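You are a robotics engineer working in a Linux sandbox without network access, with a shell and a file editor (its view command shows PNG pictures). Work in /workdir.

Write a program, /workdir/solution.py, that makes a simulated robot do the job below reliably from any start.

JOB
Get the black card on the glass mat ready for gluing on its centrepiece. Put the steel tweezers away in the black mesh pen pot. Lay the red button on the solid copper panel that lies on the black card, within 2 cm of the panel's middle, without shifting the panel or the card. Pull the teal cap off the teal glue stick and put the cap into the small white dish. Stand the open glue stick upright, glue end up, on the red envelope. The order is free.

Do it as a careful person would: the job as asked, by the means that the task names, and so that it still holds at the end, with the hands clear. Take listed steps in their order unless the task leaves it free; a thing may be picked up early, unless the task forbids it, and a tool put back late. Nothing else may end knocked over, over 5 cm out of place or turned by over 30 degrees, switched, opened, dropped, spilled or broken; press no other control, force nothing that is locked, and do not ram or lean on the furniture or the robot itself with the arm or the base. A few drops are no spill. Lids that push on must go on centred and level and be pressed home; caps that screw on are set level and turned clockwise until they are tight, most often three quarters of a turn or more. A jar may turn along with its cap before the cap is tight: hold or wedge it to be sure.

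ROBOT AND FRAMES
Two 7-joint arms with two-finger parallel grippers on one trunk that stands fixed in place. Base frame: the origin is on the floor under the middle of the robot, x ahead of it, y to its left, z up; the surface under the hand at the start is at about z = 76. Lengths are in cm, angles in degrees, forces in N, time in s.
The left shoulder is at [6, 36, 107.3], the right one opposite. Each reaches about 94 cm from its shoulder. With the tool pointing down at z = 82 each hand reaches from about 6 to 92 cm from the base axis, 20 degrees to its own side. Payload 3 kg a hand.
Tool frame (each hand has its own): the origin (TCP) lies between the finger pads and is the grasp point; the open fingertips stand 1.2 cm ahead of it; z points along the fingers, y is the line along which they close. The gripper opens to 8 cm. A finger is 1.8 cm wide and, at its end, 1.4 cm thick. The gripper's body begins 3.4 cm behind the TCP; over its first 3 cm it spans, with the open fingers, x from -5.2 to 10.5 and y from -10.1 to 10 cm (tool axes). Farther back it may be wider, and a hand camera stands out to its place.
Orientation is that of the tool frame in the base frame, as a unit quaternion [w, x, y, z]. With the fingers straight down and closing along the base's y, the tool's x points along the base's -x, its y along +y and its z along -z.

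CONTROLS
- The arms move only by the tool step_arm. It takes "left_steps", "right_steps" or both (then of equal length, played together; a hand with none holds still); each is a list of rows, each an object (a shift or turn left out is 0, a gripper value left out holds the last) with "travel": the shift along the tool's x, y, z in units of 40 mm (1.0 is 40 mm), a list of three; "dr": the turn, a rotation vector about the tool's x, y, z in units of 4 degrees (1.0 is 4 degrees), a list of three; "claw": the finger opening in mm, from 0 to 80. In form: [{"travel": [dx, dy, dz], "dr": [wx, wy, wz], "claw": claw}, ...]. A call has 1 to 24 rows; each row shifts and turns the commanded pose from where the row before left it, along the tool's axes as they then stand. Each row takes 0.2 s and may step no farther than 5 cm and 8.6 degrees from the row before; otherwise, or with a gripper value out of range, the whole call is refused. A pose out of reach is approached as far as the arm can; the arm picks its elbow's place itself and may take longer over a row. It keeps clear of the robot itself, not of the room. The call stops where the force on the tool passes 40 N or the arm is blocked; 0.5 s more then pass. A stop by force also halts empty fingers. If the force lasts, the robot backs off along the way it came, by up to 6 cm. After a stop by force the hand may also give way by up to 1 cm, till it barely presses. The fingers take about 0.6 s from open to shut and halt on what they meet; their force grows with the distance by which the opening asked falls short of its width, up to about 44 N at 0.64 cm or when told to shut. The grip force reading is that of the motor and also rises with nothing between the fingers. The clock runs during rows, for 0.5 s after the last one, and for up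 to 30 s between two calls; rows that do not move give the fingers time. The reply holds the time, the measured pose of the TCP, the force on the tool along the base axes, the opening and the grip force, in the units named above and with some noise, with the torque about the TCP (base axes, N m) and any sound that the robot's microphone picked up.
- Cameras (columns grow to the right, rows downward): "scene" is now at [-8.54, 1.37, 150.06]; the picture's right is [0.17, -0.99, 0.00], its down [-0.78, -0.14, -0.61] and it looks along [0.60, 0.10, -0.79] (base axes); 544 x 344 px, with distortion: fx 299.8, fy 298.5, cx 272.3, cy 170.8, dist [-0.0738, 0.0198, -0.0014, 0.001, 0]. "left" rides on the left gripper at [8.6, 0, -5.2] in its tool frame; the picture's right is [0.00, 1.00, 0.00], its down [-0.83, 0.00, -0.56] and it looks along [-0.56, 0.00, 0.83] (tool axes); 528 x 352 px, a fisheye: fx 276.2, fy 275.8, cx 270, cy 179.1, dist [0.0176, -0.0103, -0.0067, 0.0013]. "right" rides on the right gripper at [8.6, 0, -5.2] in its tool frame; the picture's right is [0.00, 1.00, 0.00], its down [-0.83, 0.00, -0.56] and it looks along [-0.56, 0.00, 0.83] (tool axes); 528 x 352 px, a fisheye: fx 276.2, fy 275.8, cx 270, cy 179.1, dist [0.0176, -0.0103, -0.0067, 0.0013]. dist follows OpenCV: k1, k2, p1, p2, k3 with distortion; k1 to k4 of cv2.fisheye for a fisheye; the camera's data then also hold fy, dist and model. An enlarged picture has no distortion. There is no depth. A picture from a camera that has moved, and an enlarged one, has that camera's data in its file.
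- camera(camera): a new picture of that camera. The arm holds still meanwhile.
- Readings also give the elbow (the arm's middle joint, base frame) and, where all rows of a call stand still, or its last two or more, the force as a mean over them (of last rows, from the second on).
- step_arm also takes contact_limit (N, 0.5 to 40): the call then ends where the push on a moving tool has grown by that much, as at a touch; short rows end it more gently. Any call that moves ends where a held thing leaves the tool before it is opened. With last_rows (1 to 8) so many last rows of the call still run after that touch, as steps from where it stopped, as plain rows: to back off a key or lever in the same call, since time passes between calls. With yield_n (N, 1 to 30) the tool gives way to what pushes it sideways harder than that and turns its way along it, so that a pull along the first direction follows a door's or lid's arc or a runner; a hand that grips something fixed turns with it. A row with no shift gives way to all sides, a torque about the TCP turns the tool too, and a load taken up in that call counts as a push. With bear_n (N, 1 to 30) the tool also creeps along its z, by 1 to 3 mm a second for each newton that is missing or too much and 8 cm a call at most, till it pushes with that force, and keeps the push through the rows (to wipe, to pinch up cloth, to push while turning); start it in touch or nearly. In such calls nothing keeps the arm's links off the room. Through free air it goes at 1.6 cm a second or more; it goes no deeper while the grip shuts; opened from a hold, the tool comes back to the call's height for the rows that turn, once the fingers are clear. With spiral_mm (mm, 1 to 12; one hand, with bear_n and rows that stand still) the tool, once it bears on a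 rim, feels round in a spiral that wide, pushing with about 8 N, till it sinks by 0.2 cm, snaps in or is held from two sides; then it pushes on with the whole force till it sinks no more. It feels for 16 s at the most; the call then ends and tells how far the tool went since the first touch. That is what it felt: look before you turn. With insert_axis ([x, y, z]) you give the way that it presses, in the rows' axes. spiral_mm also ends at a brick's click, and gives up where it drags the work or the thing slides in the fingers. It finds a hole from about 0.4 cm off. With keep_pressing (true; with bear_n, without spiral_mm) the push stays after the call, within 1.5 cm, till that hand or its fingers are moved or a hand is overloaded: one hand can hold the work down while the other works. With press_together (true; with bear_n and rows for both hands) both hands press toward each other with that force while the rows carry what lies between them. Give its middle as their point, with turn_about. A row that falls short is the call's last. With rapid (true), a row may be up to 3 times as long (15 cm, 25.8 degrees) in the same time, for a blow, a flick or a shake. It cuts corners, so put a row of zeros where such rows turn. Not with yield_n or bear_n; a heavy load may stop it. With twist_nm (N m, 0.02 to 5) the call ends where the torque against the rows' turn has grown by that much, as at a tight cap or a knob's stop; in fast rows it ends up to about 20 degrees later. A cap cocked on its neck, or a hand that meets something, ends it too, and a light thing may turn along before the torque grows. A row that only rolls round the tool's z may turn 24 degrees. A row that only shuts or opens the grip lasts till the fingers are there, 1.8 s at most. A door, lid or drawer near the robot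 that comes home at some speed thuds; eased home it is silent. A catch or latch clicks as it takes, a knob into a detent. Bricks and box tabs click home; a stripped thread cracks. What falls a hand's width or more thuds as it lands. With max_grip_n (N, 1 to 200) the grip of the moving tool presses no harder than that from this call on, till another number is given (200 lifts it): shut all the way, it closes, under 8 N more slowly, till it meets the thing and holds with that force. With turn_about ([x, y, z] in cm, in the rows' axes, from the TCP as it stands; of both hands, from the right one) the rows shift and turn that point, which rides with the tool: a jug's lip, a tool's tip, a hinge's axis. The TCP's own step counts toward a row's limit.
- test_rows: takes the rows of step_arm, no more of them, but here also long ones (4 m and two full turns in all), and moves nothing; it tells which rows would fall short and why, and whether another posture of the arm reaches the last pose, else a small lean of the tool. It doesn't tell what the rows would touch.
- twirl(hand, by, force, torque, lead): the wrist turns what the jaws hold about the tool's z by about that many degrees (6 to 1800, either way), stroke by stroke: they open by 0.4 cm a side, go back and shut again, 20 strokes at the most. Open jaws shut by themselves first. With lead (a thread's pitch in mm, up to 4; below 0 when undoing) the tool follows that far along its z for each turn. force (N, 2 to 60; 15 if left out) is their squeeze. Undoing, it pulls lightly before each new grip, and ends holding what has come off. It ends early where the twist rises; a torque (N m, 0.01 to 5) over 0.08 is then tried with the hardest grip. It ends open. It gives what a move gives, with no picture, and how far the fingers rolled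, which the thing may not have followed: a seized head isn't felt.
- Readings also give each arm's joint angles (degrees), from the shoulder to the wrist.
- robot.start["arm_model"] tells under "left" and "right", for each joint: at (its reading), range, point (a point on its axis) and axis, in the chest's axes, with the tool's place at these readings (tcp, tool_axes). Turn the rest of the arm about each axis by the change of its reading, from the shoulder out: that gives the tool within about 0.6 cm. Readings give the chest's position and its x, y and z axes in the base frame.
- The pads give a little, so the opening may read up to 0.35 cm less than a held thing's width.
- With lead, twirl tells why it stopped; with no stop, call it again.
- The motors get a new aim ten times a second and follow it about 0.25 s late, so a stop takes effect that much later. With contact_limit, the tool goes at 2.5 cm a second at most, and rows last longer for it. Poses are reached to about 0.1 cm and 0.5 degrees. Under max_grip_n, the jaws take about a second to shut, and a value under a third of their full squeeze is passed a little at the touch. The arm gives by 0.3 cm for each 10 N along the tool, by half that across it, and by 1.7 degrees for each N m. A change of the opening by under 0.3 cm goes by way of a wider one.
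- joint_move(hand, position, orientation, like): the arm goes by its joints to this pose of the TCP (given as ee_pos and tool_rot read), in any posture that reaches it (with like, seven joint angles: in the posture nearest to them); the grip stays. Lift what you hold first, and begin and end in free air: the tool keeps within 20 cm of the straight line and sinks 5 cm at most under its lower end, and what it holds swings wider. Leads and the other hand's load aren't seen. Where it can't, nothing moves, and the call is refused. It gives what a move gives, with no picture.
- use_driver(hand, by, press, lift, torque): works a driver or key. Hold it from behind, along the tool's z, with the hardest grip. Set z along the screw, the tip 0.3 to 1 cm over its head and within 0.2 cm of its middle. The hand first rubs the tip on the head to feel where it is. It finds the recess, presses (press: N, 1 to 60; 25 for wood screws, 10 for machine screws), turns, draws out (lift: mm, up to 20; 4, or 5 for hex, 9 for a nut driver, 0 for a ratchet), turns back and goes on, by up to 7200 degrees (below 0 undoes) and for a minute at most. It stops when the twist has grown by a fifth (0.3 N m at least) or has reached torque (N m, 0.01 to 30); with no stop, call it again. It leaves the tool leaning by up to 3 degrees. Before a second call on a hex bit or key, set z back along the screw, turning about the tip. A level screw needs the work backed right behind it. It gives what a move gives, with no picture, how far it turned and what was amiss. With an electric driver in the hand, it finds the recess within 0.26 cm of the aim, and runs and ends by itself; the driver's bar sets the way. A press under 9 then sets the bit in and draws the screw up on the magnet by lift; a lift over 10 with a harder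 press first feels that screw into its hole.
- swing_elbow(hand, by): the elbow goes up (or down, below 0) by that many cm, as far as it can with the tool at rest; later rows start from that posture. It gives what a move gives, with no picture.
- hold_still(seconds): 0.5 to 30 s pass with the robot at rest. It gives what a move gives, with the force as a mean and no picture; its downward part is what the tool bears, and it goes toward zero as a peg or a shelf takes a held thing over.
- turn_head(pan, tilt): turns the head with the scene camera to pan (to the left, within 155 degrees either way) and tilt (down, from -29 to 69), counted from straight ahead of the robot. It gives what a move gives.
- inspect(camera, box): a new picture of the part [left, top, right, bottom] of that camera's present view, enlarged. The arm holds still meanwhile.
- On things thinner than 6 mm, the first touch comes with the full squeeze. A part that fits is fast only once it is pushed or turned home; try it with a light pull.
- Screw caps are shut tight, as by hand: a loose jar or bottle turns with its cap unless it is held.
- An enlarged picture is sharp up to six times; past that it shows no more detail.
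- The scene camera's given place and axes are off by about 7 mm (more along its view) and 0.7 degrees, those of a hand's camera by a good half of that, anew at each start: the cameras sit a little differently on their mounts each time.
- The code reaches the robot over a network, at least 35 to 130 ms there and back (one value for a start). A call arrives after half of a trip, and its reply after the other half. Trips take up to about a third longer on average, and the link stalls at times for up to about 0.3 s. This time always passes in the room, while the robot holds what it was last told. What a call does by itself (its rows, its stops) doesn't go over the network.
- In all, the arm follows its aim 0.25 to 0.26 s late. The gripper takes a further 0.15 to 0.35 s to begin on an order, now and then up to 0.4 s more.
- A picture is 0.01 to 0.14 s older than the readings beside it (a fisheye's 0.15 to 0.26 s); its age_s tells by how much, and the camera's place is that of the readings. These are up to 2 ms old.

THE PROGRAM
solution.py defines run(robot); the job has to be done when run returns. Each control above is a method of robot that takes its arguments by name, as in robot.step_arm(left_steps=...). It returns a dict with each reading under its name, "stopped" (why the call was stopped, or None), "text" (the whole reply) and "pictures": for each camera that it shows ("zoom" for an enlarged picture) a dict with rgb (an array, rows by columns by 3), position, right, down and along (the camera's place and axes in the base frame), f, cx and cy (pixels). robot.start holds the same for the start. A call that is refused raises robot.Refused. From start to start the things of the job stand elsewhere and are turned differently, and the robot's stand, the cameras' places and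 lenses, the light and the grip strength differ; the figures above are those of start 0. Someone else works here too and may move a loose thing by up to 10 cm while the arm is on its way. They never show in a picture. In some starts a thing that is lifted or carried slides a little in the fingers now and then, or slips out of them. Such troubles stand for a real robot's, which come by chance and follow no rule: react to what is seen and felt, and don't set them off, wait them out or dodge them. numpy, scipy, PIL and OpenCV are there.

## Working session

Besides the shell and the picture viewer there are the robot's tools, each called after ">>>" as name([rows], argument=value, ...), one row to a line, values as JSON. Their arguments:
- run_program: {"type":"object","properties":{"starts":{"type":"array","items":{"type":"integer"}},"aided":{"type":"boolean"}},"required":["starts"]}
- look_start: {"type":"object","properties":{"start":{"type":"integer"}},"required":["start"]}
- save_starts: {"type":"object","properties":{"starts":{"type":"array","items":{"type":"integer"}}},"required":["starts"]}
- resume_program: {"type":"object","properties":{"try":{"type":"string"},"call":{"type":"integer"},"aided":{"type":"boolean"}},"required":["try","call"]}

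Start 0 reads:
time_s: 0.0
left_ee_pos: [49.85, 24.31, 116.55]
left_tool_rot: [0.0, 0.0, 1.0, 0.0]
left_contact_force: [-0.3, 0.0, 0.1]
left_moment: [0.01, -0.01, 0.01]
left_finger_gap: 8.02
left_gripper_force: 0.0
left_joint angles: [6.0, -19.4, 7.8, 125.1, 2.7, 74.1, 12.6]
left_elbow: [3.16, 35.24, 139.89]
right_ee_pos: [49.68, -14.3, 116.18]
right_tool_rot: [0.0, 0.0, 1.0, 0.0]
right_contact_force: [0.7, 0.6, 1.0]
right_moment: [0.01, 0.01, -0.01]
right_finger_gap: 8.0
right_gripper_force: 0.1
right_joint angles: [17.8, -13.3, 7.8, 119.8, 1.9, 73.4, 24.9]
right_elbow: [6.36, -34.54, 140.04]
chest position: [0.01, 0.01, 107.31]
chest axes: [[1.0, -0.0002, 0.0], [0.0002, 1.0, 0.0], [0.0, 0.0, 1.0]]
head pan, tilt: [9.9, 52.3]
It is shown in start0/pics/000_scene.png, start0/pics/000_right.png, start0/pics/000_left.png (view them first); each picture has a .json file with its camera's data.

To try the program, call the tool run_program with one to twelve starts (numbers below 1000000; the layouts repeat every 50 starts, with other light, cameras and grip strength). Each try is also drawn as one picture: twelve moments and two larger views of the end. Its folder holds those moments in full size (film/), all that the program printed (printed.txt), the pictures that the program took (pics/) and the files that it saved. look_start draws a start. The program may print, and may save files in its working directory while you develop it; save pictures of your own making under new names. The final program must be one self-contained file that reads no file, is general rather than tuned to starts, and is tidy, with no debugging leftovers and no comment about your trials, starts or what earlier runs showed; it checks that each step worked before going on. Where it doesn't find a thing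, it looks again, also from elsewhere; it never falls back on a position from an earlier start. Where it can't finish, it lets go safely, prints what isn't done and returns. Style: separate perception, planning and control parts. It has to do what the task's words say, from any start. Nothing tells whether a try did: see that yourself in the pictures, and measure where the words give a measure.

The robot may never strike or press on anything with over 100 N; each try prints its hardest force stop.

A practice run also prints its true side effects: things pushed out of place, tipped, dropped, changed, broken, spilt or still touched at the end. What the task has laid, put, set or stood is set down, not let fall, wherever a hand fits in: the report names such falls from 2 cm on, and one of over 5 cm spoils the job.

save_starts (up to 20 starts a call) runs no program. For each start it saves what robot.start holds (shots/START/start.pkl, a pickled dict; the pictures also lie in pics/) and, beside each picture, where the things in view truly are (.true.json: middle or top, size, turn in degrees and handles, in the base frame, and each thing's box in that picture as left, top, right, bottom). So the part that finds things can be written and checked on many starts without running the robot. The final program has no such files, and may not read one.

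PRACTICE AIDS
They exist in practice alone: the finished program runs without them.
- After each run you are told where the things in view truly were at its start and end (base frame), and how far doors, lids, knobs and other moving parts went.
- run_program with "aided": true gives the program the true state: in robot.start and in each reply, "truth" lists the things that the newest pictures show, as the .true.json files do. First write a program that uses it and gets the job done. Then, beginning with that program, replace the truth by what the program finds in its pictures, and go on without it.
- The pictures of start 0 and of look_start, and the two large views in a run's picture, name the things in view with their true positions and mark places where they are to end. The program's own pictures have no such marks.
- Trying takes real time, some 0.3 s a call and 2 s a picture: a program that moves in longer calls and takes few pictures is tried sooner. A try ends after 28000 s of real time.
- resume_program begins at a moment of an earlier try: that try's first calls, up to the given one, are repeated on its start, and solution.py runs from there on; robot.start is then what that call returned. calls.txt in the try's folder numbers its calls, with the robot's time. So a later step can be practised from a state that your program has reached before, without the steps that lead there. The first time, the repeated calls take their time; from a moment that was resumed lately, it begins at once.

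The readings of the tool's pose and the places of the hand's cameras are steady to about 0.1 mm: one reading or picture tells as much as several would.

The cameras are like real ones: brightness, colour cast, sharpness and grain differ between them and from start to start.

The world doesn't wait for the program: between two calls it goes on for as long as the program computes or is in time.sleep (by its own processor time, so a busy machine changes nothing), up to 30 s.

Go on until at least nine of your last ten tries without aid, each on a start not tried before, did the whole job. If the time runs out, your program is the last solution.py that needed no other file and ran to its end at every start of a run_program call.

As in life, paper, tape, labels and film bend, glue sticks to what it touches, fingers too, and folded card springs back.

```bash
cd /workdir; ls -laR . | head -50; cat start0/pics/*.json; nproc; free -g; python3 -c "import numpy, scipy, cv2, PIL; print(numpy.__version__, scipy.__version__, cv2.__version__, PIL.__version__)"; pip list 2>/dev/null
```

```text
.:
total 16
drwxr-xr-x  4 agent agent 4096 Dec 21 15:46 .
drwxr-xr-x 22 root  root  4096 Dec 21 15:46 ..
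drwxr-xr-x  2 agent agent 4096 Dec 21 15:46 pics
drwxr-xr-x  3 agent agent 4096 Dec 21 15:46 start0

./pics:
total 8
drwxr-xr-x 2 agent agent 4096 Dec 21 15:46 .
drwxr-xr-x 4 agent agent 4096 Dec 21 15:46 ..

./start0:
total 12
drwxr-xr-x 3 agent agent 4096 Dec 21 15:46 .
drwxr-xr-x 4 agent agent 4096 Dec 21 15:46 ..
drwxr-xr-x 2 agent agent 4096 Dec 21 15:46 pics

./start0/pics:
total 808
drwxr-xr-x 2 agent agent   4096 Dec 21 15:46 .
drwxr-xr-x 3 agent agent   4096 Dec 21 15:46 ..
-rw-r--r-- 1 agent agent    267 Jan  1  1970 000_left.json
-rw-r--r-- 1 agent agent 271698 Jan  1  1970 000_left.png
-rw-r--r-- 1 agent agent    272 Jan  1  1970 000_right.json
-rw-r--r-- 1 agent agent 252972 Jan  1  1970 000_right.png
-rw-r--r-- 1 agent agent    272 Jan  1  1970 000_scene.json
-rw-r--r-- 1 agent agent 277681 Jan  1  1970 000_scene.png
{"position": [41.23, 24.29, 121.73], "right": [0.0, 1.0, -0.0009], "down": [0.8279, 0.0005, 0.5609], "along": [0.5609, -0.0008, -0.8279], "f": 276.2, "cx": 270.0, "cy": 179.1, "fy": 275.8, "dist": [0.0176, -0.0103, -0.0067, 0.0013], "model": "fisheye", "age_s": 0.16}{"position": [41.01, -14.26, 121.42], "right": [0.0001, 1.0, -0.0008], "down": [0.8276, 0.0004, 0.5613], "along": [0.5613, -0.0007, -0.8276], "f": 276.2, "cx": 270.0, "cy": 179.1, "fy": 275.8, "dist": [0.0176, -0.0103, -0.0067, 0.0013], "model": "fisheye", "age_s": 0.226}{"position": [-8.54, 1.37, 150.06], "right": [0.171, -0.9853, 0.0], "down": [-0.7798, -0.1353, -0.6113], "along": [0.6023, 0.1045, -0.7914], "f": 299.8, "cx": 272.3, "cy": 170.8, "fy": 298.5, "dist": [-0.0738, 0.0198, -0.0014, 0.001, 0], "model": "radial", "age_s": 0.017}2
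               total        used        free      shared  buff/cache   available
Mem:               3           0           3           0           0           3
Swap:              0           0           0
2.3.5 1.16.1 4.12.0 12.3.0
```

View /workdir/start0/pics/000_scene.png

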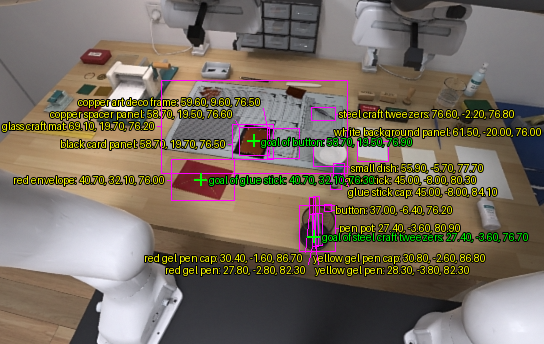

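View /workdir/start0/pics/000_right.png

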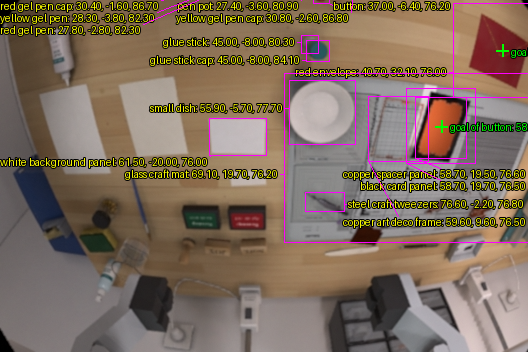

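View /workdir/start0/pics/000_left.png

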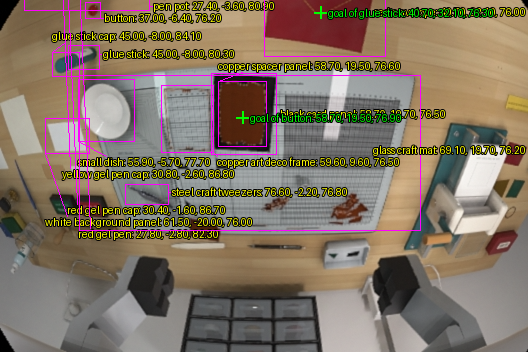

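>>> save_starts(starts=[0,1,2,3,4,5,6,7,8,9,10,11,12,13,14,15,16,17,18,19])

```text
shots/0: start.pkl, pics/000_scene.true.json, pics/000_right.true.json, pics/000_left.true.json
shots/1: start.pkl, pics/000_scene.true.json, pics/000_right.true.json, pics/000_left.true.json
shots/2: start.pkl, pics/000_scene.true.json, pics/000_right.true.json, pics/000_left.true.json
shots/3: start.pkl, pics/000_scene.true.json, pics/000_right.true.json, pics/000_left.true.json
shots/4: start.pkl, pics/000_scene.true.json, pics/000_right.true.json, pics/000_left.true.json
shots/5: start.pkl, pics/000_scene.true.json, pics/000_right.true.json, pics/000_left.true.json
shots/6: start.pkl, pics/000_scene.true.json, pics/000_right.true.json, pics/000_left.true.json
shots/7: start.pkl, pics/000_scene.true.json, pics/000_right.true.json, pics/000_left.true.json
shots/8: start.pkl, pics/000_scene.true.json, pics/000_right.true.json, pics/000_left.true.json
shots/9: start.pkl, pics/000_scene.true.json, pics/000_right.true.json, pics/000_left.true.json
shots/10: start.pkl, pics/000_scene.true.json, pics/000_right.true.json, pics/000_left.true.json
shots/11: start.pkl, pics/000_scene.true.json, pics/000_right.true.json, pics/000_left.true.json
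shots/12: start.pkl, pics/000_scene.true.json, pics/000_right.true.json, pics/000_left.true.json
shots/13: start.pkl, pics/000_scene.true.json, pics/000_right.true.json, pics/000_left.true.json
shots/14: start.pkl, pics/000_scene.true.json, pics/000_right.true.json, pics/000_left.true.json
shots/15: start.pkl, pics/000_scene.true.json, pics/000_right.true.json, pics/000_left.true.json
shots/16: start.pkl, pics/000_scene.true.json, pics/000_right.true.json, pics/000_left.true.json
shots/17: start.pkl, pics/000_scene.true.json, pics/000_right.true.json, pics/000_left.true.json
shots/18: start.pkl, pics/000_scene.true.json, pics/000_right.true.json, pics/000_left.true.json
shots/19: start.pkl, pics/000_scene.true.json, pics/000_right.true.json, pics/000_left.true.json
```

```bash
cd /workdir; ls -R shots/0; for c in scene right left; do python3 -c "
import json
d=json.load(open('shots/0/pics/000_$c.true.json'))
print(type(d))
for k in (d if isinstance(d,list) else d.items()): print(k)
"; echo; done; python3 -c "
import pickle
d=pickle.load(open('shots/0/start.pkl','rb'))
for k,v in d.items():
    if k=='pictures':
        for c,p in v.items(): print(c,{a:(b if a!='rgb' else b.shape) for a,b in p.items()})
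    else: print(k,':',v)
"
```

```text
shots/0:
pics
start.pkl

shots/0/pics:
000_left.json
000_left.png
000_left.true.json
000_right.json
000_right.png
000_right.true.json
000_scene.json
000_scene.png
000_scene.true.json
<class 'dict'>
('time_s', 0.0)
('things', [{'name': 'steel craft tweezers', 'centre': [76.6, -2.2, 76.8], 'size': [12.0, 1.3, 0.5], 'yaw': -122.0, 'tilt': 0, 'foot_top_z': [76.5, 77.1], 'box': [311, 107, 335, 120]}, {'name': 'pen pot', 'centre': [27.4, -3.6, 80.9], 'size': [8.0, 8.0, 9.8], 'yaw': 25.0, 'tilt': 0, 'foot_top_z': [76.0, 85.8], 'box': [299, 205, 335, 251]}, {'name': 'button', 'centre': [37.0, -6.4, 76.2], 'size': [2.2, 2.1, 0.4], 'yaw': -4.0, 'tilt': 0, 'foot_top_z': [76.0, 76.4], 'box': [324, 204, 331, 211]}, {'name': 'copper spacer panel', 'centre': [58.7, 19.5, 76.6], 'size': [7.8, 11.7, 0.0], 'yaw': -93.0, 'tilt': 0, 'foot_top_z': [76.5, 76.6], 'box': [239, 127, 269, 155]}, {'name': 'glue stick', 'centre': [45.0, -8.0, 80.3], 'size': [2.5, 2.5, 8.7], 'yaw': -90.0, 'tilt': 0, 'foot_top_z': [76.0, 84.7], 'box': [330, 173, 341, 189]}, {'name': 'small dish', 'centre': [55.9, -5.7, 77.7], 'size': [11.0, 11.0, 2.4], 'yaw': -97.0, 'tilt': 0, 'foot_top_z': [76.5, 78.9], 'box': [313, 139, 347, 166]}, {'name': 'red envelope', 'centre': [40.7, 32.1, 76.0], 'size': [16.2, 11.4, 0.0], 'yaw': 83.0, 'tilt': 0, 'foot_top_z': [76.0, 76.0], 'box': [171, 159, 234, 200]}, {'name': 'glue stick cap', 'centre': [45.0, -8.0, 84.1], 'size': [2.5, 2.5, 3.3], 'yaw': -90.0, 'tilt': 0, 'foot_top_z': [82.4, 85.7], 'box': [333, 163, 344, 177]}, {'name': 'yellow gel pen cap', 'centre': [30.8, -2.6, 86.8], 'size': [1.0, 1.0, 4.4], 'yaw': 25.0, 'tilt': 32, 'foot_top_z': [84.6, 88.9], 'box': [313, 196, 319, 213]}, {'name': 'red gel pen cap', 'centre': [30.4, -1.6, 86.7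], 'size': [1.0, 1.0, 4.4], 'yaw': 26.0, 'tilt': 32, 'foot_top_z': [84.6, 88.9], 'box': [309, 197, 315, 214]}, {'name': 'black card panel', 'centre': [58.7, 19.7, 76.5], 'size': [10.4, 14.3, 0.0], 'yaw': -94.0, 'tilt': 0, 'foot_top_z': [76.5, 76.5], 'box': [232, 124, 273, 159]}, {'name': 'white background panel', 'centre': [61.5, -20.0, 76.0], 'size': [10.0, 7.0, 0.0], 'yaw': -92.0, 'tilt': 0, 'foot_top_z': [76.0, 76.0], 'box': [357, 141, 388, 161]}, {'name': 'yellow gel pen', 'centre': [28.3, -3.8, 82.3], 'size': [0.9, 0.9, 13.4], 'yaw': 25.0, 'tilt': 32, 'foot_top_z': [76.3, 88.2], 'box': [315, 213, 322, 245]}, {'name': 'red gel pen', 'centre': [27.8, -2.8, 82.3], 'size': [0.9, 0.9, 13.4], 'yaw': 26.0, 'tilt': 32, 'foot_top_z': [76.3, 88.2], 'box': [312, 213, 318, 246]}, {'name': 'copper art deco frame', 'centre': [59.6, 9.6, 76.5], 'size': [8.3, 12.1, 0.0], 'yaw': -95.0, 'tilt': 0, 'foot_top_z': [76.5, 76.5], 'box': [267, 128, 299, 158]}, {'name': 'glass craft mat', 'centre': [69.1, 19.7, 76.2], 'size': [61.0, 38.0, 0.5], 'yaw': -90.0, 'tilt': 0, 'foot_top_z': [76.0, 76.5], 'box': [161, 80, 347, 173]}])

<class 'dict'>
('time_s', 0.0)
('things', [{'name': 'steel craft tweezers', 'centre': [76.6, -2.2, 76.8], 'size': [12.0, 1.3, 0.5], 'yaw': -122.0, 'tilt': 0, 'foot_top_z': [76.5, 77.1], 'box': [305, 192, 344, 211]}, {'name': 'pen pot', 'centre': [27.4, -3.6, 80.9], 'size': [8.0, 8.0, 9.8], 'yaw': 25.0, 'tilt': 0, 'foot_top_z': [76.0, 85.8], 'box': [305, -108, 406, -24]}, {'name': 'button', 'centre': [37.0, -6.4, 76.2], 'size': [2.2, 2.1, 0.4], 'yaw': -4.0, 'tilt': 0, 'foot_top_z': [76.0, 76.4], 'box': [313, -12, 329, 3]}, {'name': 'copper spacer panel', 'centre': [58.7, 19.5, 76.6], 'size': [7.8, 11.7, 0.0], 'yaw': -93.0, 'tilt': 0, 'foot_top_z': [76.5, 76.6], 'box':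 [415, 97, 466, 158]}, {'name': 'glue stick', 'centre': [45.0, -8.0, 80.3], 'size': [2.5, 2.5, 8.7], 'yaw': -90.0, 'tilt': 0, 'foot_top_z': [76.0, 84.7], 'box': [301, 35, 318, 53]}, {'name': 'small dish', 'centre': [55.9, -5.7, 77.7], 'size': [11.0, 11.0, 2.4], 'yaw': -97.0, 'tilt': 0, 'foot_top_z': [76.5, 78.9], 'box': [289, 80, 355, 144]}, {'name': 'red envelope', 'centre': [40.7, 32.1, 76.0], 'size': [16.2, 11.4, 0.0], 'yaw': 83.0, 'tilt': 0, 'foot_top_z': [76.0, 76.0], 'box': [453, 3, 541, 97]}, {'name': 'glue stick cap', 'centre': [45.0, -8.0, 84.1], 'size': [2.5, 2.5, 3.3], 'yaw': -90.0, 'tilt': 0, 'foot_top_z': [82.4, 85.7], 'box': [306, 40, 329, 61]}, {'name': 'yellow gel pen cap', 'centre': [30.8, -2.6, 86.8], 'size': [1.0, 1.0, 4.4], 'yaw': 25.0, 'tilt': 32, 'foot_top_z': [84.6, 88.9], 'box': [355, -62, 382, -42]}, {'name': 'red gel pen cap', 'centre': [30.4, -1.6, 86.7], 'size': [1.0, 1.0, 4.4], 'yaw': 26.0, 'tilt': 32, 'foot_top_z': [84.6, 88.9], 'box': [362, -64, 390, -44]}, {'name': 'black card panel', 'centre': [58.7, 19.7, 76.5], 'size': [10.4, 14.3, 0.0], 'yaw': -94.0, 'tilt': 0, 'foot_top_z': [76.5, 76.5], 'box': [406, 88, 475, 163]}, {'name': 'white background panel', 'centre': [61.5, -20.0, 76.0], 'size': [10.0, 7.0, 0.0], 'yaw': -92.0, 'tilt': 0, 'foot_top_z': [76.0, 76.0], 'box': [209, 118, 266, 155]}, {'name': 'yellow gel pen', 'centre': [28.3, -3.8, 82.3], 'size': [0.9, 0.9, 13.4], 'yaw': 25.0, 'tilt': 32, 'foot_top_z': [76.3, 88.2], 'box': [327, -77, 362, -55]}, {'name': 'red gel pen', 'centre': [27.8, -2.8, 82.3], 'size': [0.9, 0.9, 13.4], 'yaw': 26.0, 'tilt': 32, 'foot_top_z': [76.3, 88.2], 'box': [332, -79, 369, -59]}, {'name': 'copper art deco frame', 'centre': [59.6, 9.6, 76.5], 'size': [8.3, 12.1, 0.0], 'yaw': -95.0, 'tilt': 0, 'foot_top_z':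 [76.5, 76.5], 'box': [368, 96, 428, 161]}, {'name': 'glass craft mat', 'centre': [69.1, 19.7, 76.2], 'size': [61.0, 38.0, 0.5], 'yaw': -90.0, 'tilt': 0, 'foot_top_z': [76.0, 76.5], 'box': [284, 73, 541, 242]}])

<class 'dict'>
('time_s', 0.0)
('things', [{'name': 'steel craft tweezers', 'centre': [76.6, -2.2, 76.8], 'size': [12.0, 1.3, 0.5], 'yaw': -122.0, 'tilt': 0, 'foot_top_z': [76.5, 77.1], 'box': [125, 184, 168, 204]}, {'name': 'pen pot', 'centre': [27.4, -3.6, 80.9], 'size': [8.0, 8.0, 9.8], 'yaw': 25.0, 'tilt': 0, 'foot_top_z': [76.0, 85.8], 'box': [24, -100, 149, 10]}, {'name': 'button', 'centre': [37.0, -6.4, 76.2], 'size': [2.2, 2.1, 0.4], 'yaw': -4.0, 'tilt': 0, 'foot_top_z': [76.0, 76.4], 'box': [85, 2, 100, 18]}, {'name': 'copper spacer panel', 'centre': [58.7, 19.5, 76.6], 'size': [7.8, 11.7, 0.0], 'yaw': -93.0, 'tilt': 0, 'foot_top_z': [76.5, 76.6], 'box': [218, 81, 266, 146]}, {'name': 'glue stick', 'centre': [45.0, -8.0, 80.3], 'size': [2.5, 2.5, 8.7], 'yaw': -90.0, 'tilt': 0, 'foot_top_z': [76.0, 84.7], 'box': [68, 45, 99, 69]}, {'name': 'small dish', 'centre': [55.9, -5.7, 77.7], 'size': [11.0, 11.0, 2.4], 'yaw': -97.0, 'tilt': 0, 'foot_top_z': [76.5, 78.9], 'box': [78, 79, 134, 141]}, {'name': 'red envelope', 'centre': [40.7, 32.1, 76.0], 'size': [16.2, 11.4, 0.0], 'yaw': 83.0, 'tilt': 0, 'foot_top_z': [76.0, 76.0], 'box': [264, -32, 385, 56]}, {'name': 'glue stick cap', 'centre': [45.0, -8.0, 84.1], 'size': [2.5, 2.5, 3.3], 'yaw': -90.0, 'tilt': 0, 'foot_top_z': [82.4, 85.7], 'box': [52, 52, 79, 76]}, {'name': 'yellow gel pen cap', 'centre': [30.8, -2.6, 86.8], 'size': [1.0, 1.0, 4.4], 'yaw': 25.0, 'tilt': 32, 'foot_top_z': [84.6, 88.9], 'box': [62, -38, 78, -20]}, {'name': 'red gel pen cap', 'centre': [30.4, -1.6, 86.7], 'size': [1.0, 1.0, 4.4], 'yaw':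 26.0, 'tilt': 32, 'foot_top_z': [84.6, 88.9], 'box': [67, -45, 87, -25]}, {'name': 'black card panel', 'centre': [58.7, 19.7, 76.5], 'size': [10.4, 14.3, 0.0], 'yaw': -94.0, 'tilt': 0, 'foot_top_z': [76.5, 76.5], 'box': [211, 73, 276, 154]}, {'name': 'white background panel', 'centre': [61.5, -20.0, 76.0], 'size': [10.0, 7.0, 0.0], 'yaw': -92.0, 'tilt': 0, 'foot_top_z': [76.0, 76.0], 'box': [45, 118, 89, 153]}, {'name': 'yellow gel pen', 'centre': [28.3, -3.8, 82.3], 'size': [0.9, 0.9, 13.4], 'yaw': 25.0, 'tilt': 32, 'foot_top_z': [76.3, 88.2]}, {'name': 'red gel pen', 'centre': [27.8, -2.8, 82.3], 'size': [0.9, 0.9, 13.4], 'yaw': 26.0, 'tilt': 32, 'foot_top_z': [76.3, 88.2], 'box': [78, -60, 102, -37]}, {'name': 'copper art deco frame', 'centre': [59.6, 9.6, 76.5], 'size': [8.3, 12.1, 0.0], 'yaw': -95.0, 'tilt': 0, 'foot_top_z': [76.5, 76.5], 'box': [161, 85, 213, 152]}, {'name': 'glass craft mat', 'centre': [69.1, 19.7, 76.2], 'size': [61.0, 38.0, 0.5], 'yaw': -90.0, 'tilt': 0, 'foot_top_z': [76.0, 76.5], 'box': [79, 75, 420, 230]}])

stopped : None
text : time_s: 0.0
left_ee_pos: [49.85, 24.31, 116.55]
left_tool_rot: [0.0, 0.0, 1.0, 0.0]
left_contact_force: [-0.3, 0.0, 0.1]
left_moment: [0.01, -0.01, 0.01]
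left_finger_gap: 8.02
left_gripper_force: 0.0
left_joint angles: [6.0, -19.4, 7.8, 125.1, 2.7, 74.1, 12.6]
left_elbow: [3.16, 35.24, 139.89]
right_ee_pos: [49.68, -14.3, 116.18]
right_tool_rot: [0.0, 0.0, 1.0, 0.0]
right_contact_force: [0.7, 0.6, 1.0]
right_moment: [0.01, 0.01, -0.01]
right_finger_gap: 8.0
right_gripper_force: 0.1
right_joint angles: [17.8, -13.3, 7.8, 119.8, 1.9, 73.4, 24.9]
right_elbow: [6.36, -34.54, 140.04]
chest position: [0.01, 0.01, 107.31]
chest axes: [[1.0, -0.0002, 0.0], [0.0002, 1.0, 0.0], [0.0, 0.0, 1.0]]
head pan, tilt: [9.9, 52.3]
time_s : 0.0
left_ee_pos : [49.85, 24.31, 116.55]
left_tool_rot : [0.0, 0.0, 1.0, 0.0]
left_contact_force : [-0.3, 0.0, 0.1]
left_moment : [0.01, -0.01, 0.01]
left_finger_gap : 8.02
left_gripper_force : 0.0
left_joint angles : [6.0, -19.4, 7.8, 125.1, 2.7, 74.1, 12.6]
left_elbow : [3.16, 35.24, 139.89]
right_ee_pos : [49.68, -14.3, 116.18]
right_tool_rot : [0.0, 0.0, 1.0, 0.0]
right_contact_force : [0.7, 0.6, 1.0]
right_moment : [0.01, 0.01, -0.01]
right_finger_gap : 8.0
right_gripper_force : 0.1
right_joint angles : [17.8, -13.3, 7.8, 119.8, 1.9, 73.4, 24.9]
right_elbow : [6.36, -34.54, 140.04]
chest position : [0.01, 0.01, 107.31]
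chest axes : [[1.0, -0.0002, 0.0], [0.0002, 1.0, 0.0], [0.0, 0.0, 1.0]]
head pan, tilt : [9.9, 52.3]
scene {'position': array([ -8.54,   1.37, 150.06]), 'right': array([ 0.171 , -0.9853,  0.    ]), 'down': array([-0.7798, -0.1353, -0.6113]), 'along': array([ 0.6023,  0.1045, -0.7914]), 'f': 299.8, 'cx': 272.3, 'cy': 170.8, 'fy': 298.5, 'dist': array([-0.0738,  0.0198, -0.0014,  0.001 ,  0.    ]), 'model': 'radial', 'age_s': 0.017, 'rgb': (344, 544, 3)}
right {'position': array([ 41.01, -14.26, 121.42]), 'right': array([ 1.e-04,  1.e+00, -8.e-04]), 'down': array([8.276e-01, 4.000e-04, 5.613e-01]), 'along': array([ 5.613e-01, -7.000e-04, -8.276e-01]), 'f': 276.2, 'cx': 270.0, 'cy': 179.1, 'fy': 275.8, 'dist': array([ 0.0176, -0.0103, -0.0067,  0.0013]), 'model': 'fisheye', 'age_s': 0.226, 'rgb': (352, 528, 3)}
left {'position': array([ 41.23,  24.29, 121.73]), 'right': array([ 0.e+00,  1.e+00, -9.e-04]), 'down': array([8.279e-01, 5.000e-04, 5.609e-01]), 'along': array([ 5.609e-01, -8.000e-04, -8.279e-01]), 'f': 276.2, 'cx': 270.0, 'cy': 179.1, 'fy': 275.8, 'dist': array([ 0.0176, -0.0103, -0.0067,  0.0013]), 'model': 'fisheye', 'age_s': 0.16, 'rgb': (352, 528, 3)}
arm_model : {'left': {'at': [5.98, -19.42, 7.81, 125.14, 2.7, 74.13, 12.61], 'range': [[-164.0, 164.0], [-99.0, 99.0], [-164.0, 164.0], [6.0, 174.0], [-164.0, 164.0], [-33.0, 179.0], [-209.0, 119.0]], 'point': [[6.0, 36.0, 0.0], [6.0, 36.0, 0.0], [-4.45, 37.1, 29.8], [3.1, 35.18, 32.52], [41.26, 26.24, 29.94], [41.26, 26.24, 29.94], [49.84, 24.31, 19.24]], 'axis': [[0.0, 0.0, -1.0], [0.1042, 0.9946, 0.0], [0.3307, -0.0347, -0.9431], [0.2308, 0.972, 0.0452], [-0.9386, 0.2102, 0.2735], [0.2185, 0.9758, -0.0001], [0.0001, 0.0001, 1.0]], 'slides': [False, False, False, False, False, False, False], 'tcp': [49.84, 24.31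, 9.24], 'tool_axes': [[-1.0, 0.0002, 0.0001], [0.0002, 1.0, -0.0001], [-0.0001, -0.0001, -1.0]]}, 'right': {'at': [17.84, -13.34, 7.83, 119.81, 1.88, 73.41, 24.93], 'range': [[-164.0, 164.0], [-99.0, 99.0], [-164.0, 164.0], [6.0, 174.0], [-164.0, 164.0], [-33.0, 179.0], [-209.0, 119.0]], 'point': [[6.0, -36.0, 0.0], [6.0, -36.0, 0.0], [-0.94, -38.23, 30.75], [6.29, -34.73, 32.63], [41.68, -17.98, 29.58], [41.68, -17.98, 29.58], [49.66, -14.28, 18.88]], 'axis': [[0.0, 0.0, 1.0], [-0.3063, 0.9519, 0.0], [-0.2196, -0.0707, 0.973], [-0.4296, 0.9025, -0.0314], [0.8692, 0.4038, -0.2854], [-0.4214, 0.9069, 0.0], [0.0001, 0.0, -1.0]], 'slides': [False, False, False, False, False, False, False], 'tcp': [49.66, -14.28, 8.88], 'tool_axes': [[-1.0, 0.0001, -0.0001], [0.0001, 1.0, 0.0], [0.0001, 0.0, -1.0]]}}
```

>>> save_starts(starts=[20,21,22,23,24,25,26,27,28,29])

```text
shots/20: start.pkl, pics/000_scene.true.json, pics/000_right.true.json, pics/000_left.true.json
shots/21: start.pkl, pics/000_scene.true.json, pics/000_right.true.json, pics/000_left.true.json
shots/22: start.pkl, pics/000_scene.true.json, pics/000_right.true.json, pics/000_left.true.json
shots/23: start.pkl, pics/000_scene.true.json, pics/000_right.true.json, pics/000_left.true.json
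shots/24: start.pkl, pics/000_scene.true.json, pics/000_right.true.json, pics/000_left.true.json
shots/25: start.pkl, pics/000_scene.true.json, pics/000_right.true.json, pics/000_left.true.json
shots/26: start.pkl, pics/000_scene.true.json, pics/000_right.true.json, pics/000_left.true.json
shots/27: start.pkl, pics/000_scene.true.json, pics/000_right.true.json, pics/000_left.true.json
shots/28: start.pkl, pics/000_scene.true.json, pics/000_right.true.json, pics/000_left.true.json
shots/29: start.pkl, pics/000_scene.true.json, pics/000_right.true.json, pics/000_left.true.json
```

```bash
cd /workdir; mkdir -p dev view; cat > dev/montage.py <<'E'
import sys, cv2, numpy as np
def montage(ims, cols, path, scale=1.0):
    h=max(i.shape[0] for i in ims); w=max(i.shape[1] for i in ims)
    rows=(len(ims)+cols-1)//cols
    M=np.zeros((rows*h,cols*w,3),np.uint8)
    for k,i in enumerate(ims):
        M[(k//cols)*h:(k//cols)*h+i.shape[0],(k%cols)*w:(k%cols)*w+i.shape[1]]=i
    if scale!=1: M=cv2.resize(M,None,fx=scale,fy=scale,interpolation=cv2.INTER_AREA if scale<1 else cv2.INTER_CUBIC)
    cv2.imwrite(path,M)
if __name__=='__main__':
    out=sys.argv[1]; cols=int(sys.argv[2]); sc=float(sys.argv[3])
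    montage([cv2.imread(p) for p in sys.argv[4:]],cols,out,sc)
E
python3 dev/montage.py view/a.png 3 1 shots/{0,1,2,3,4,5,6,7,8,9,10,11}/pics/000_scene.png
python3 - <<'E'
import json,pickle
for s in range(20):
    T={}
    for c in ['scene','left','right']:
        for t in json.load(open(f'/workdir/shots/{s}/pics/000_{c}.true.json'))['things']: T[t['name']]=t
    d=pickle.load(open(f'/workdir/shots/{s}/start.pkl','rb'))
    def f(n):
        t=T.get(n); 
        return '-' if t is None else '%5.1f %5.1f %4.1f y%4d'%(*t['centre'],t['yaw'])
    print(s,'tw',f('steel craft tweezers'),'|pot',f('pen pot'),'|but',f('button'),'|pan',f('copper spacer panel'),'|glue',f('glue stick'),'|dish',f('small dish'),'|env',f('red envelope'), len(T))
E
```

```text
0 tw  76.6  -2.2 76.8 y-122 |pot  27.4  -3.6 80.9 y  25 |but  37.0  -6.4 76.2 y  -4 |pan  58.7  19.5 76.6 y -93 |glue  45.0  -8.0 80.3 y -90 |dish  55.9  -5.7 77.7 y -97 |env  40.7  32.1 76.0 y  83 16
1 tw  81.6 -17.2 76.8 y-122 |pot  48.3   1.8 80.9 y 177 |but  28.9   9.5 76.2 y -86 |pan  63.7   4.5 76.6 y -93 |glue  50.0 -23.0 80.3 y -90 |dish  66.1 -20.1 77.7 y -33 |env  43.0  22.7 76.0 y  15 16
2 tw  71.6  -7.2 76.8 y-122 |pot  29.7   9.5 80.9 y -86 |but  25.4  27.9 76.2 y-116 |pan  53.7  14.5 76.6 y -93 |glue  40.0 -13.0 80.3 y -90 |dish  58.2 -11.0 77.7 y   3 |env  34.9  26.0 76.0 y -74 16
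3 tw  76.6 -12.2 76.8 y-122 |pot  34.9   5.2 80.9 y 147 |but  39.2  -5.8 76.2 y-171 |pan  58.7   9.5 76.6 y -93 |glue  45.0 -18.0 80.3 y -90 |dish  61.1 -14.1 77.7 y -34 |env  38.7  24.9 76.0 y 167 14
4 tw  76.6 -12.2 76.8 y-122 |pot  44.1  -5.1 80.9 y 135 |but  35.5   0.4 76.2 y -74 |pan  58.7   9.5 76.6 y -93 |glue  45.0 -18.0 80.3 y -90 |dish  63.9 -15.0 77.7 y  -4 |env  40.0  22.5 76.0 y 107 16
5 tw  71.6  -2.1 76.8 y-122 |pot  36.1  12.2 80.9 y -95 |but  40.7  38.5 76.2 y  26 |pan  53.7  19.5 76.6 y -93 |glue  40.0  -8.0 80.3 y -90 |dish  52.1  -4.6 77.7 y -14 |env  30.5  28.6 76.0 y 106 16
6 tw  76.6  -7.2 76.8 y-122 |pot  33.8  -8.7 80.9 y -49 |but  46.4  27.5 76.2 y 148 |pan  58.7  14.5 76.6 y -93 |glue  45.0 -13.0 80.3 y -90 |dish  55.0  -7.2 77.7 y  89 |env  30.2  23.6 76.0 y -81 16
7 tw  71.6 -17.2 76.8 y-122 |pot  31.0   0.3 80.9 y -98 |but  30.7  12.2 76.2 y -93 |pan  53.7   4.5 76.6 y -93 |glue  40.0 -23.0 80.3 y -90 |dish  55.2 -21.7 77.7 y  -1 |env  31.3  22.4 76.0 y -97 13
8 tw  71.6 -17.1 76.8 y-122 |pot  25.4 -10.9 80.9 y  54 |but  23.3  23.1 76.2 y  51 |pan  53.7   4.5 76.6 y -93 |glue  40.0 -23.0 80.3 y -90 |dish  52.9 -19.7 77.7 y -90 |env  35.4   8.1 76.0 y -95 16
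9 tw  71.6  -7.1 76.8 y-122 |pot  29.5 -13.5 80.9 y  23 |but  42.0  16.5 76.2 y  93 |pan  53.7  14.5 76.6 y -93 |glue  40.0 -13.0 80.3 y -90 |dish  51.4  -8.3 77.7 y 143 |env  28.3  25.8 76.0 y  59 16
10 tw  86.6 -12.2 76.8 y-122 |pot  38.3 -17.8 80.9 y 101 |but  49.8   6.8 76.2 y-100 |pan  68.7   9.5 76.6 y -93 |glue  55.0 -18.0 80.3 y -90 |dish  68.5 -16.4 77.7 y  82 |env  44.1  30.4 76.0 y  10 16
11 tw  71.6  -7.1 76.8 y-122 |pot  25.4 -19.4 80.9 y  88 |but  40.9  30.4 76.2 y 109 |pan  53.7  14.5 76.6 y -93 |glue  40.0 -13.0 80.3 y -90 |dish  54.8  -7.3 77.7 y 178 |env  28.5  24.0 76.0 y-154 16
12 tw  71.6 -12.2 76.8 y-122 |pot  22.0   1.0 80.9 y  75 |but  22.5   8.7 76.2 y  98 |pan  53.7   9.5 76.6 y -93 |glue  40.0 -18.0 80.3 y -90 |dish  55.2 -12.8 77.7 y -55 |env  36.9  18.7 76.0 y -96 13
13 tw  71.6  -7.1 76.8 y-122 |pot  28.7  -7.0 80.9 y 160 |but  37.3  35.3 76.2 y  46 |pan  53.7  14.5 76.6 y -93 |glue  40.0 -13.0 80.3 y -90 |dish  53.8  -7.9 77.7 y -98 |env  34.6  19.4 76.0 y-155 16
14 tw  86.6 -12.2 76.8 y-122 |pot  48.3   9.6 80.9 y -12 |but  53.1  17.0 76.2 y-116 |pan  68.7   9.5 76.6 y -93 |glue  55.0 -18.0 80.3 y -90 |dish  73.2 -16.4 77.7 y -94 |env  39.8  22.0 76.0 y  -7 16
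15 tw  71.6 -12.1 76.8 y-122 |pot  34.3  -8.4 80.9 y-154 |but  38.7  30.3 76.2 y  -8 |pan  53.7   9.5 76.6 y -93 |glue  40.0 -18.0 80.3 y -90 |dish  49.8 -12.4 77.7 y   0 |env  25.8  15.9 76.0 y-135 16
16 tw  71.6  -7.1 76.8 y-122 |pot  29.5 -18.1 80.9 y  53 |but  25.6  29.9 76.2 y  54 |pan  53.7  14.5 76.6 y -93 |glue  40.0 -13.0 80.3 y -90 |dish  56.5  -8.9 77.7 y-133 |env  31.8  19.2 76.0 y -11 16
17 tw  86.6 -12.2 76.8 y-122 |pot  38.2 -16.4 80.9 y 162 |but  57.7  23.4 76.2 y-178 |pan  68.7   9.5 76.6 y -93 |glue  55.0 -18.0 80.3 y -90 |dish  69.6 -15.2 77.7 y  34 |env  46.0  35.4 76.0 y-133 13
18 tw  71.6  -7.1 76.8 y-122 |pot  28.7 -21.8 80.9 y  52 |but  19.8  23.3 76.2 y 145 |pan  53.7  14.5 76.6 y -93 |glue  40.0 -13.0 80.3 y -90 |dish  56.4 -10.2 77.7 y -97 |env  26.6  13.9 76.0 y -14 16
19 tw  71.6  -7.2 76.8 y-122 |pot  32.8 -22.4 80.9 y 135 |but  35.6  35.6 76.2 y  -1 |pan  53.7  14.5 76.6 y -93 |glue  40.0 -13.0 80.3 y -90 |dish  57.3  -7.2 77.7 y 102 |env  28.9  22.2 76.0 y  54 16
```

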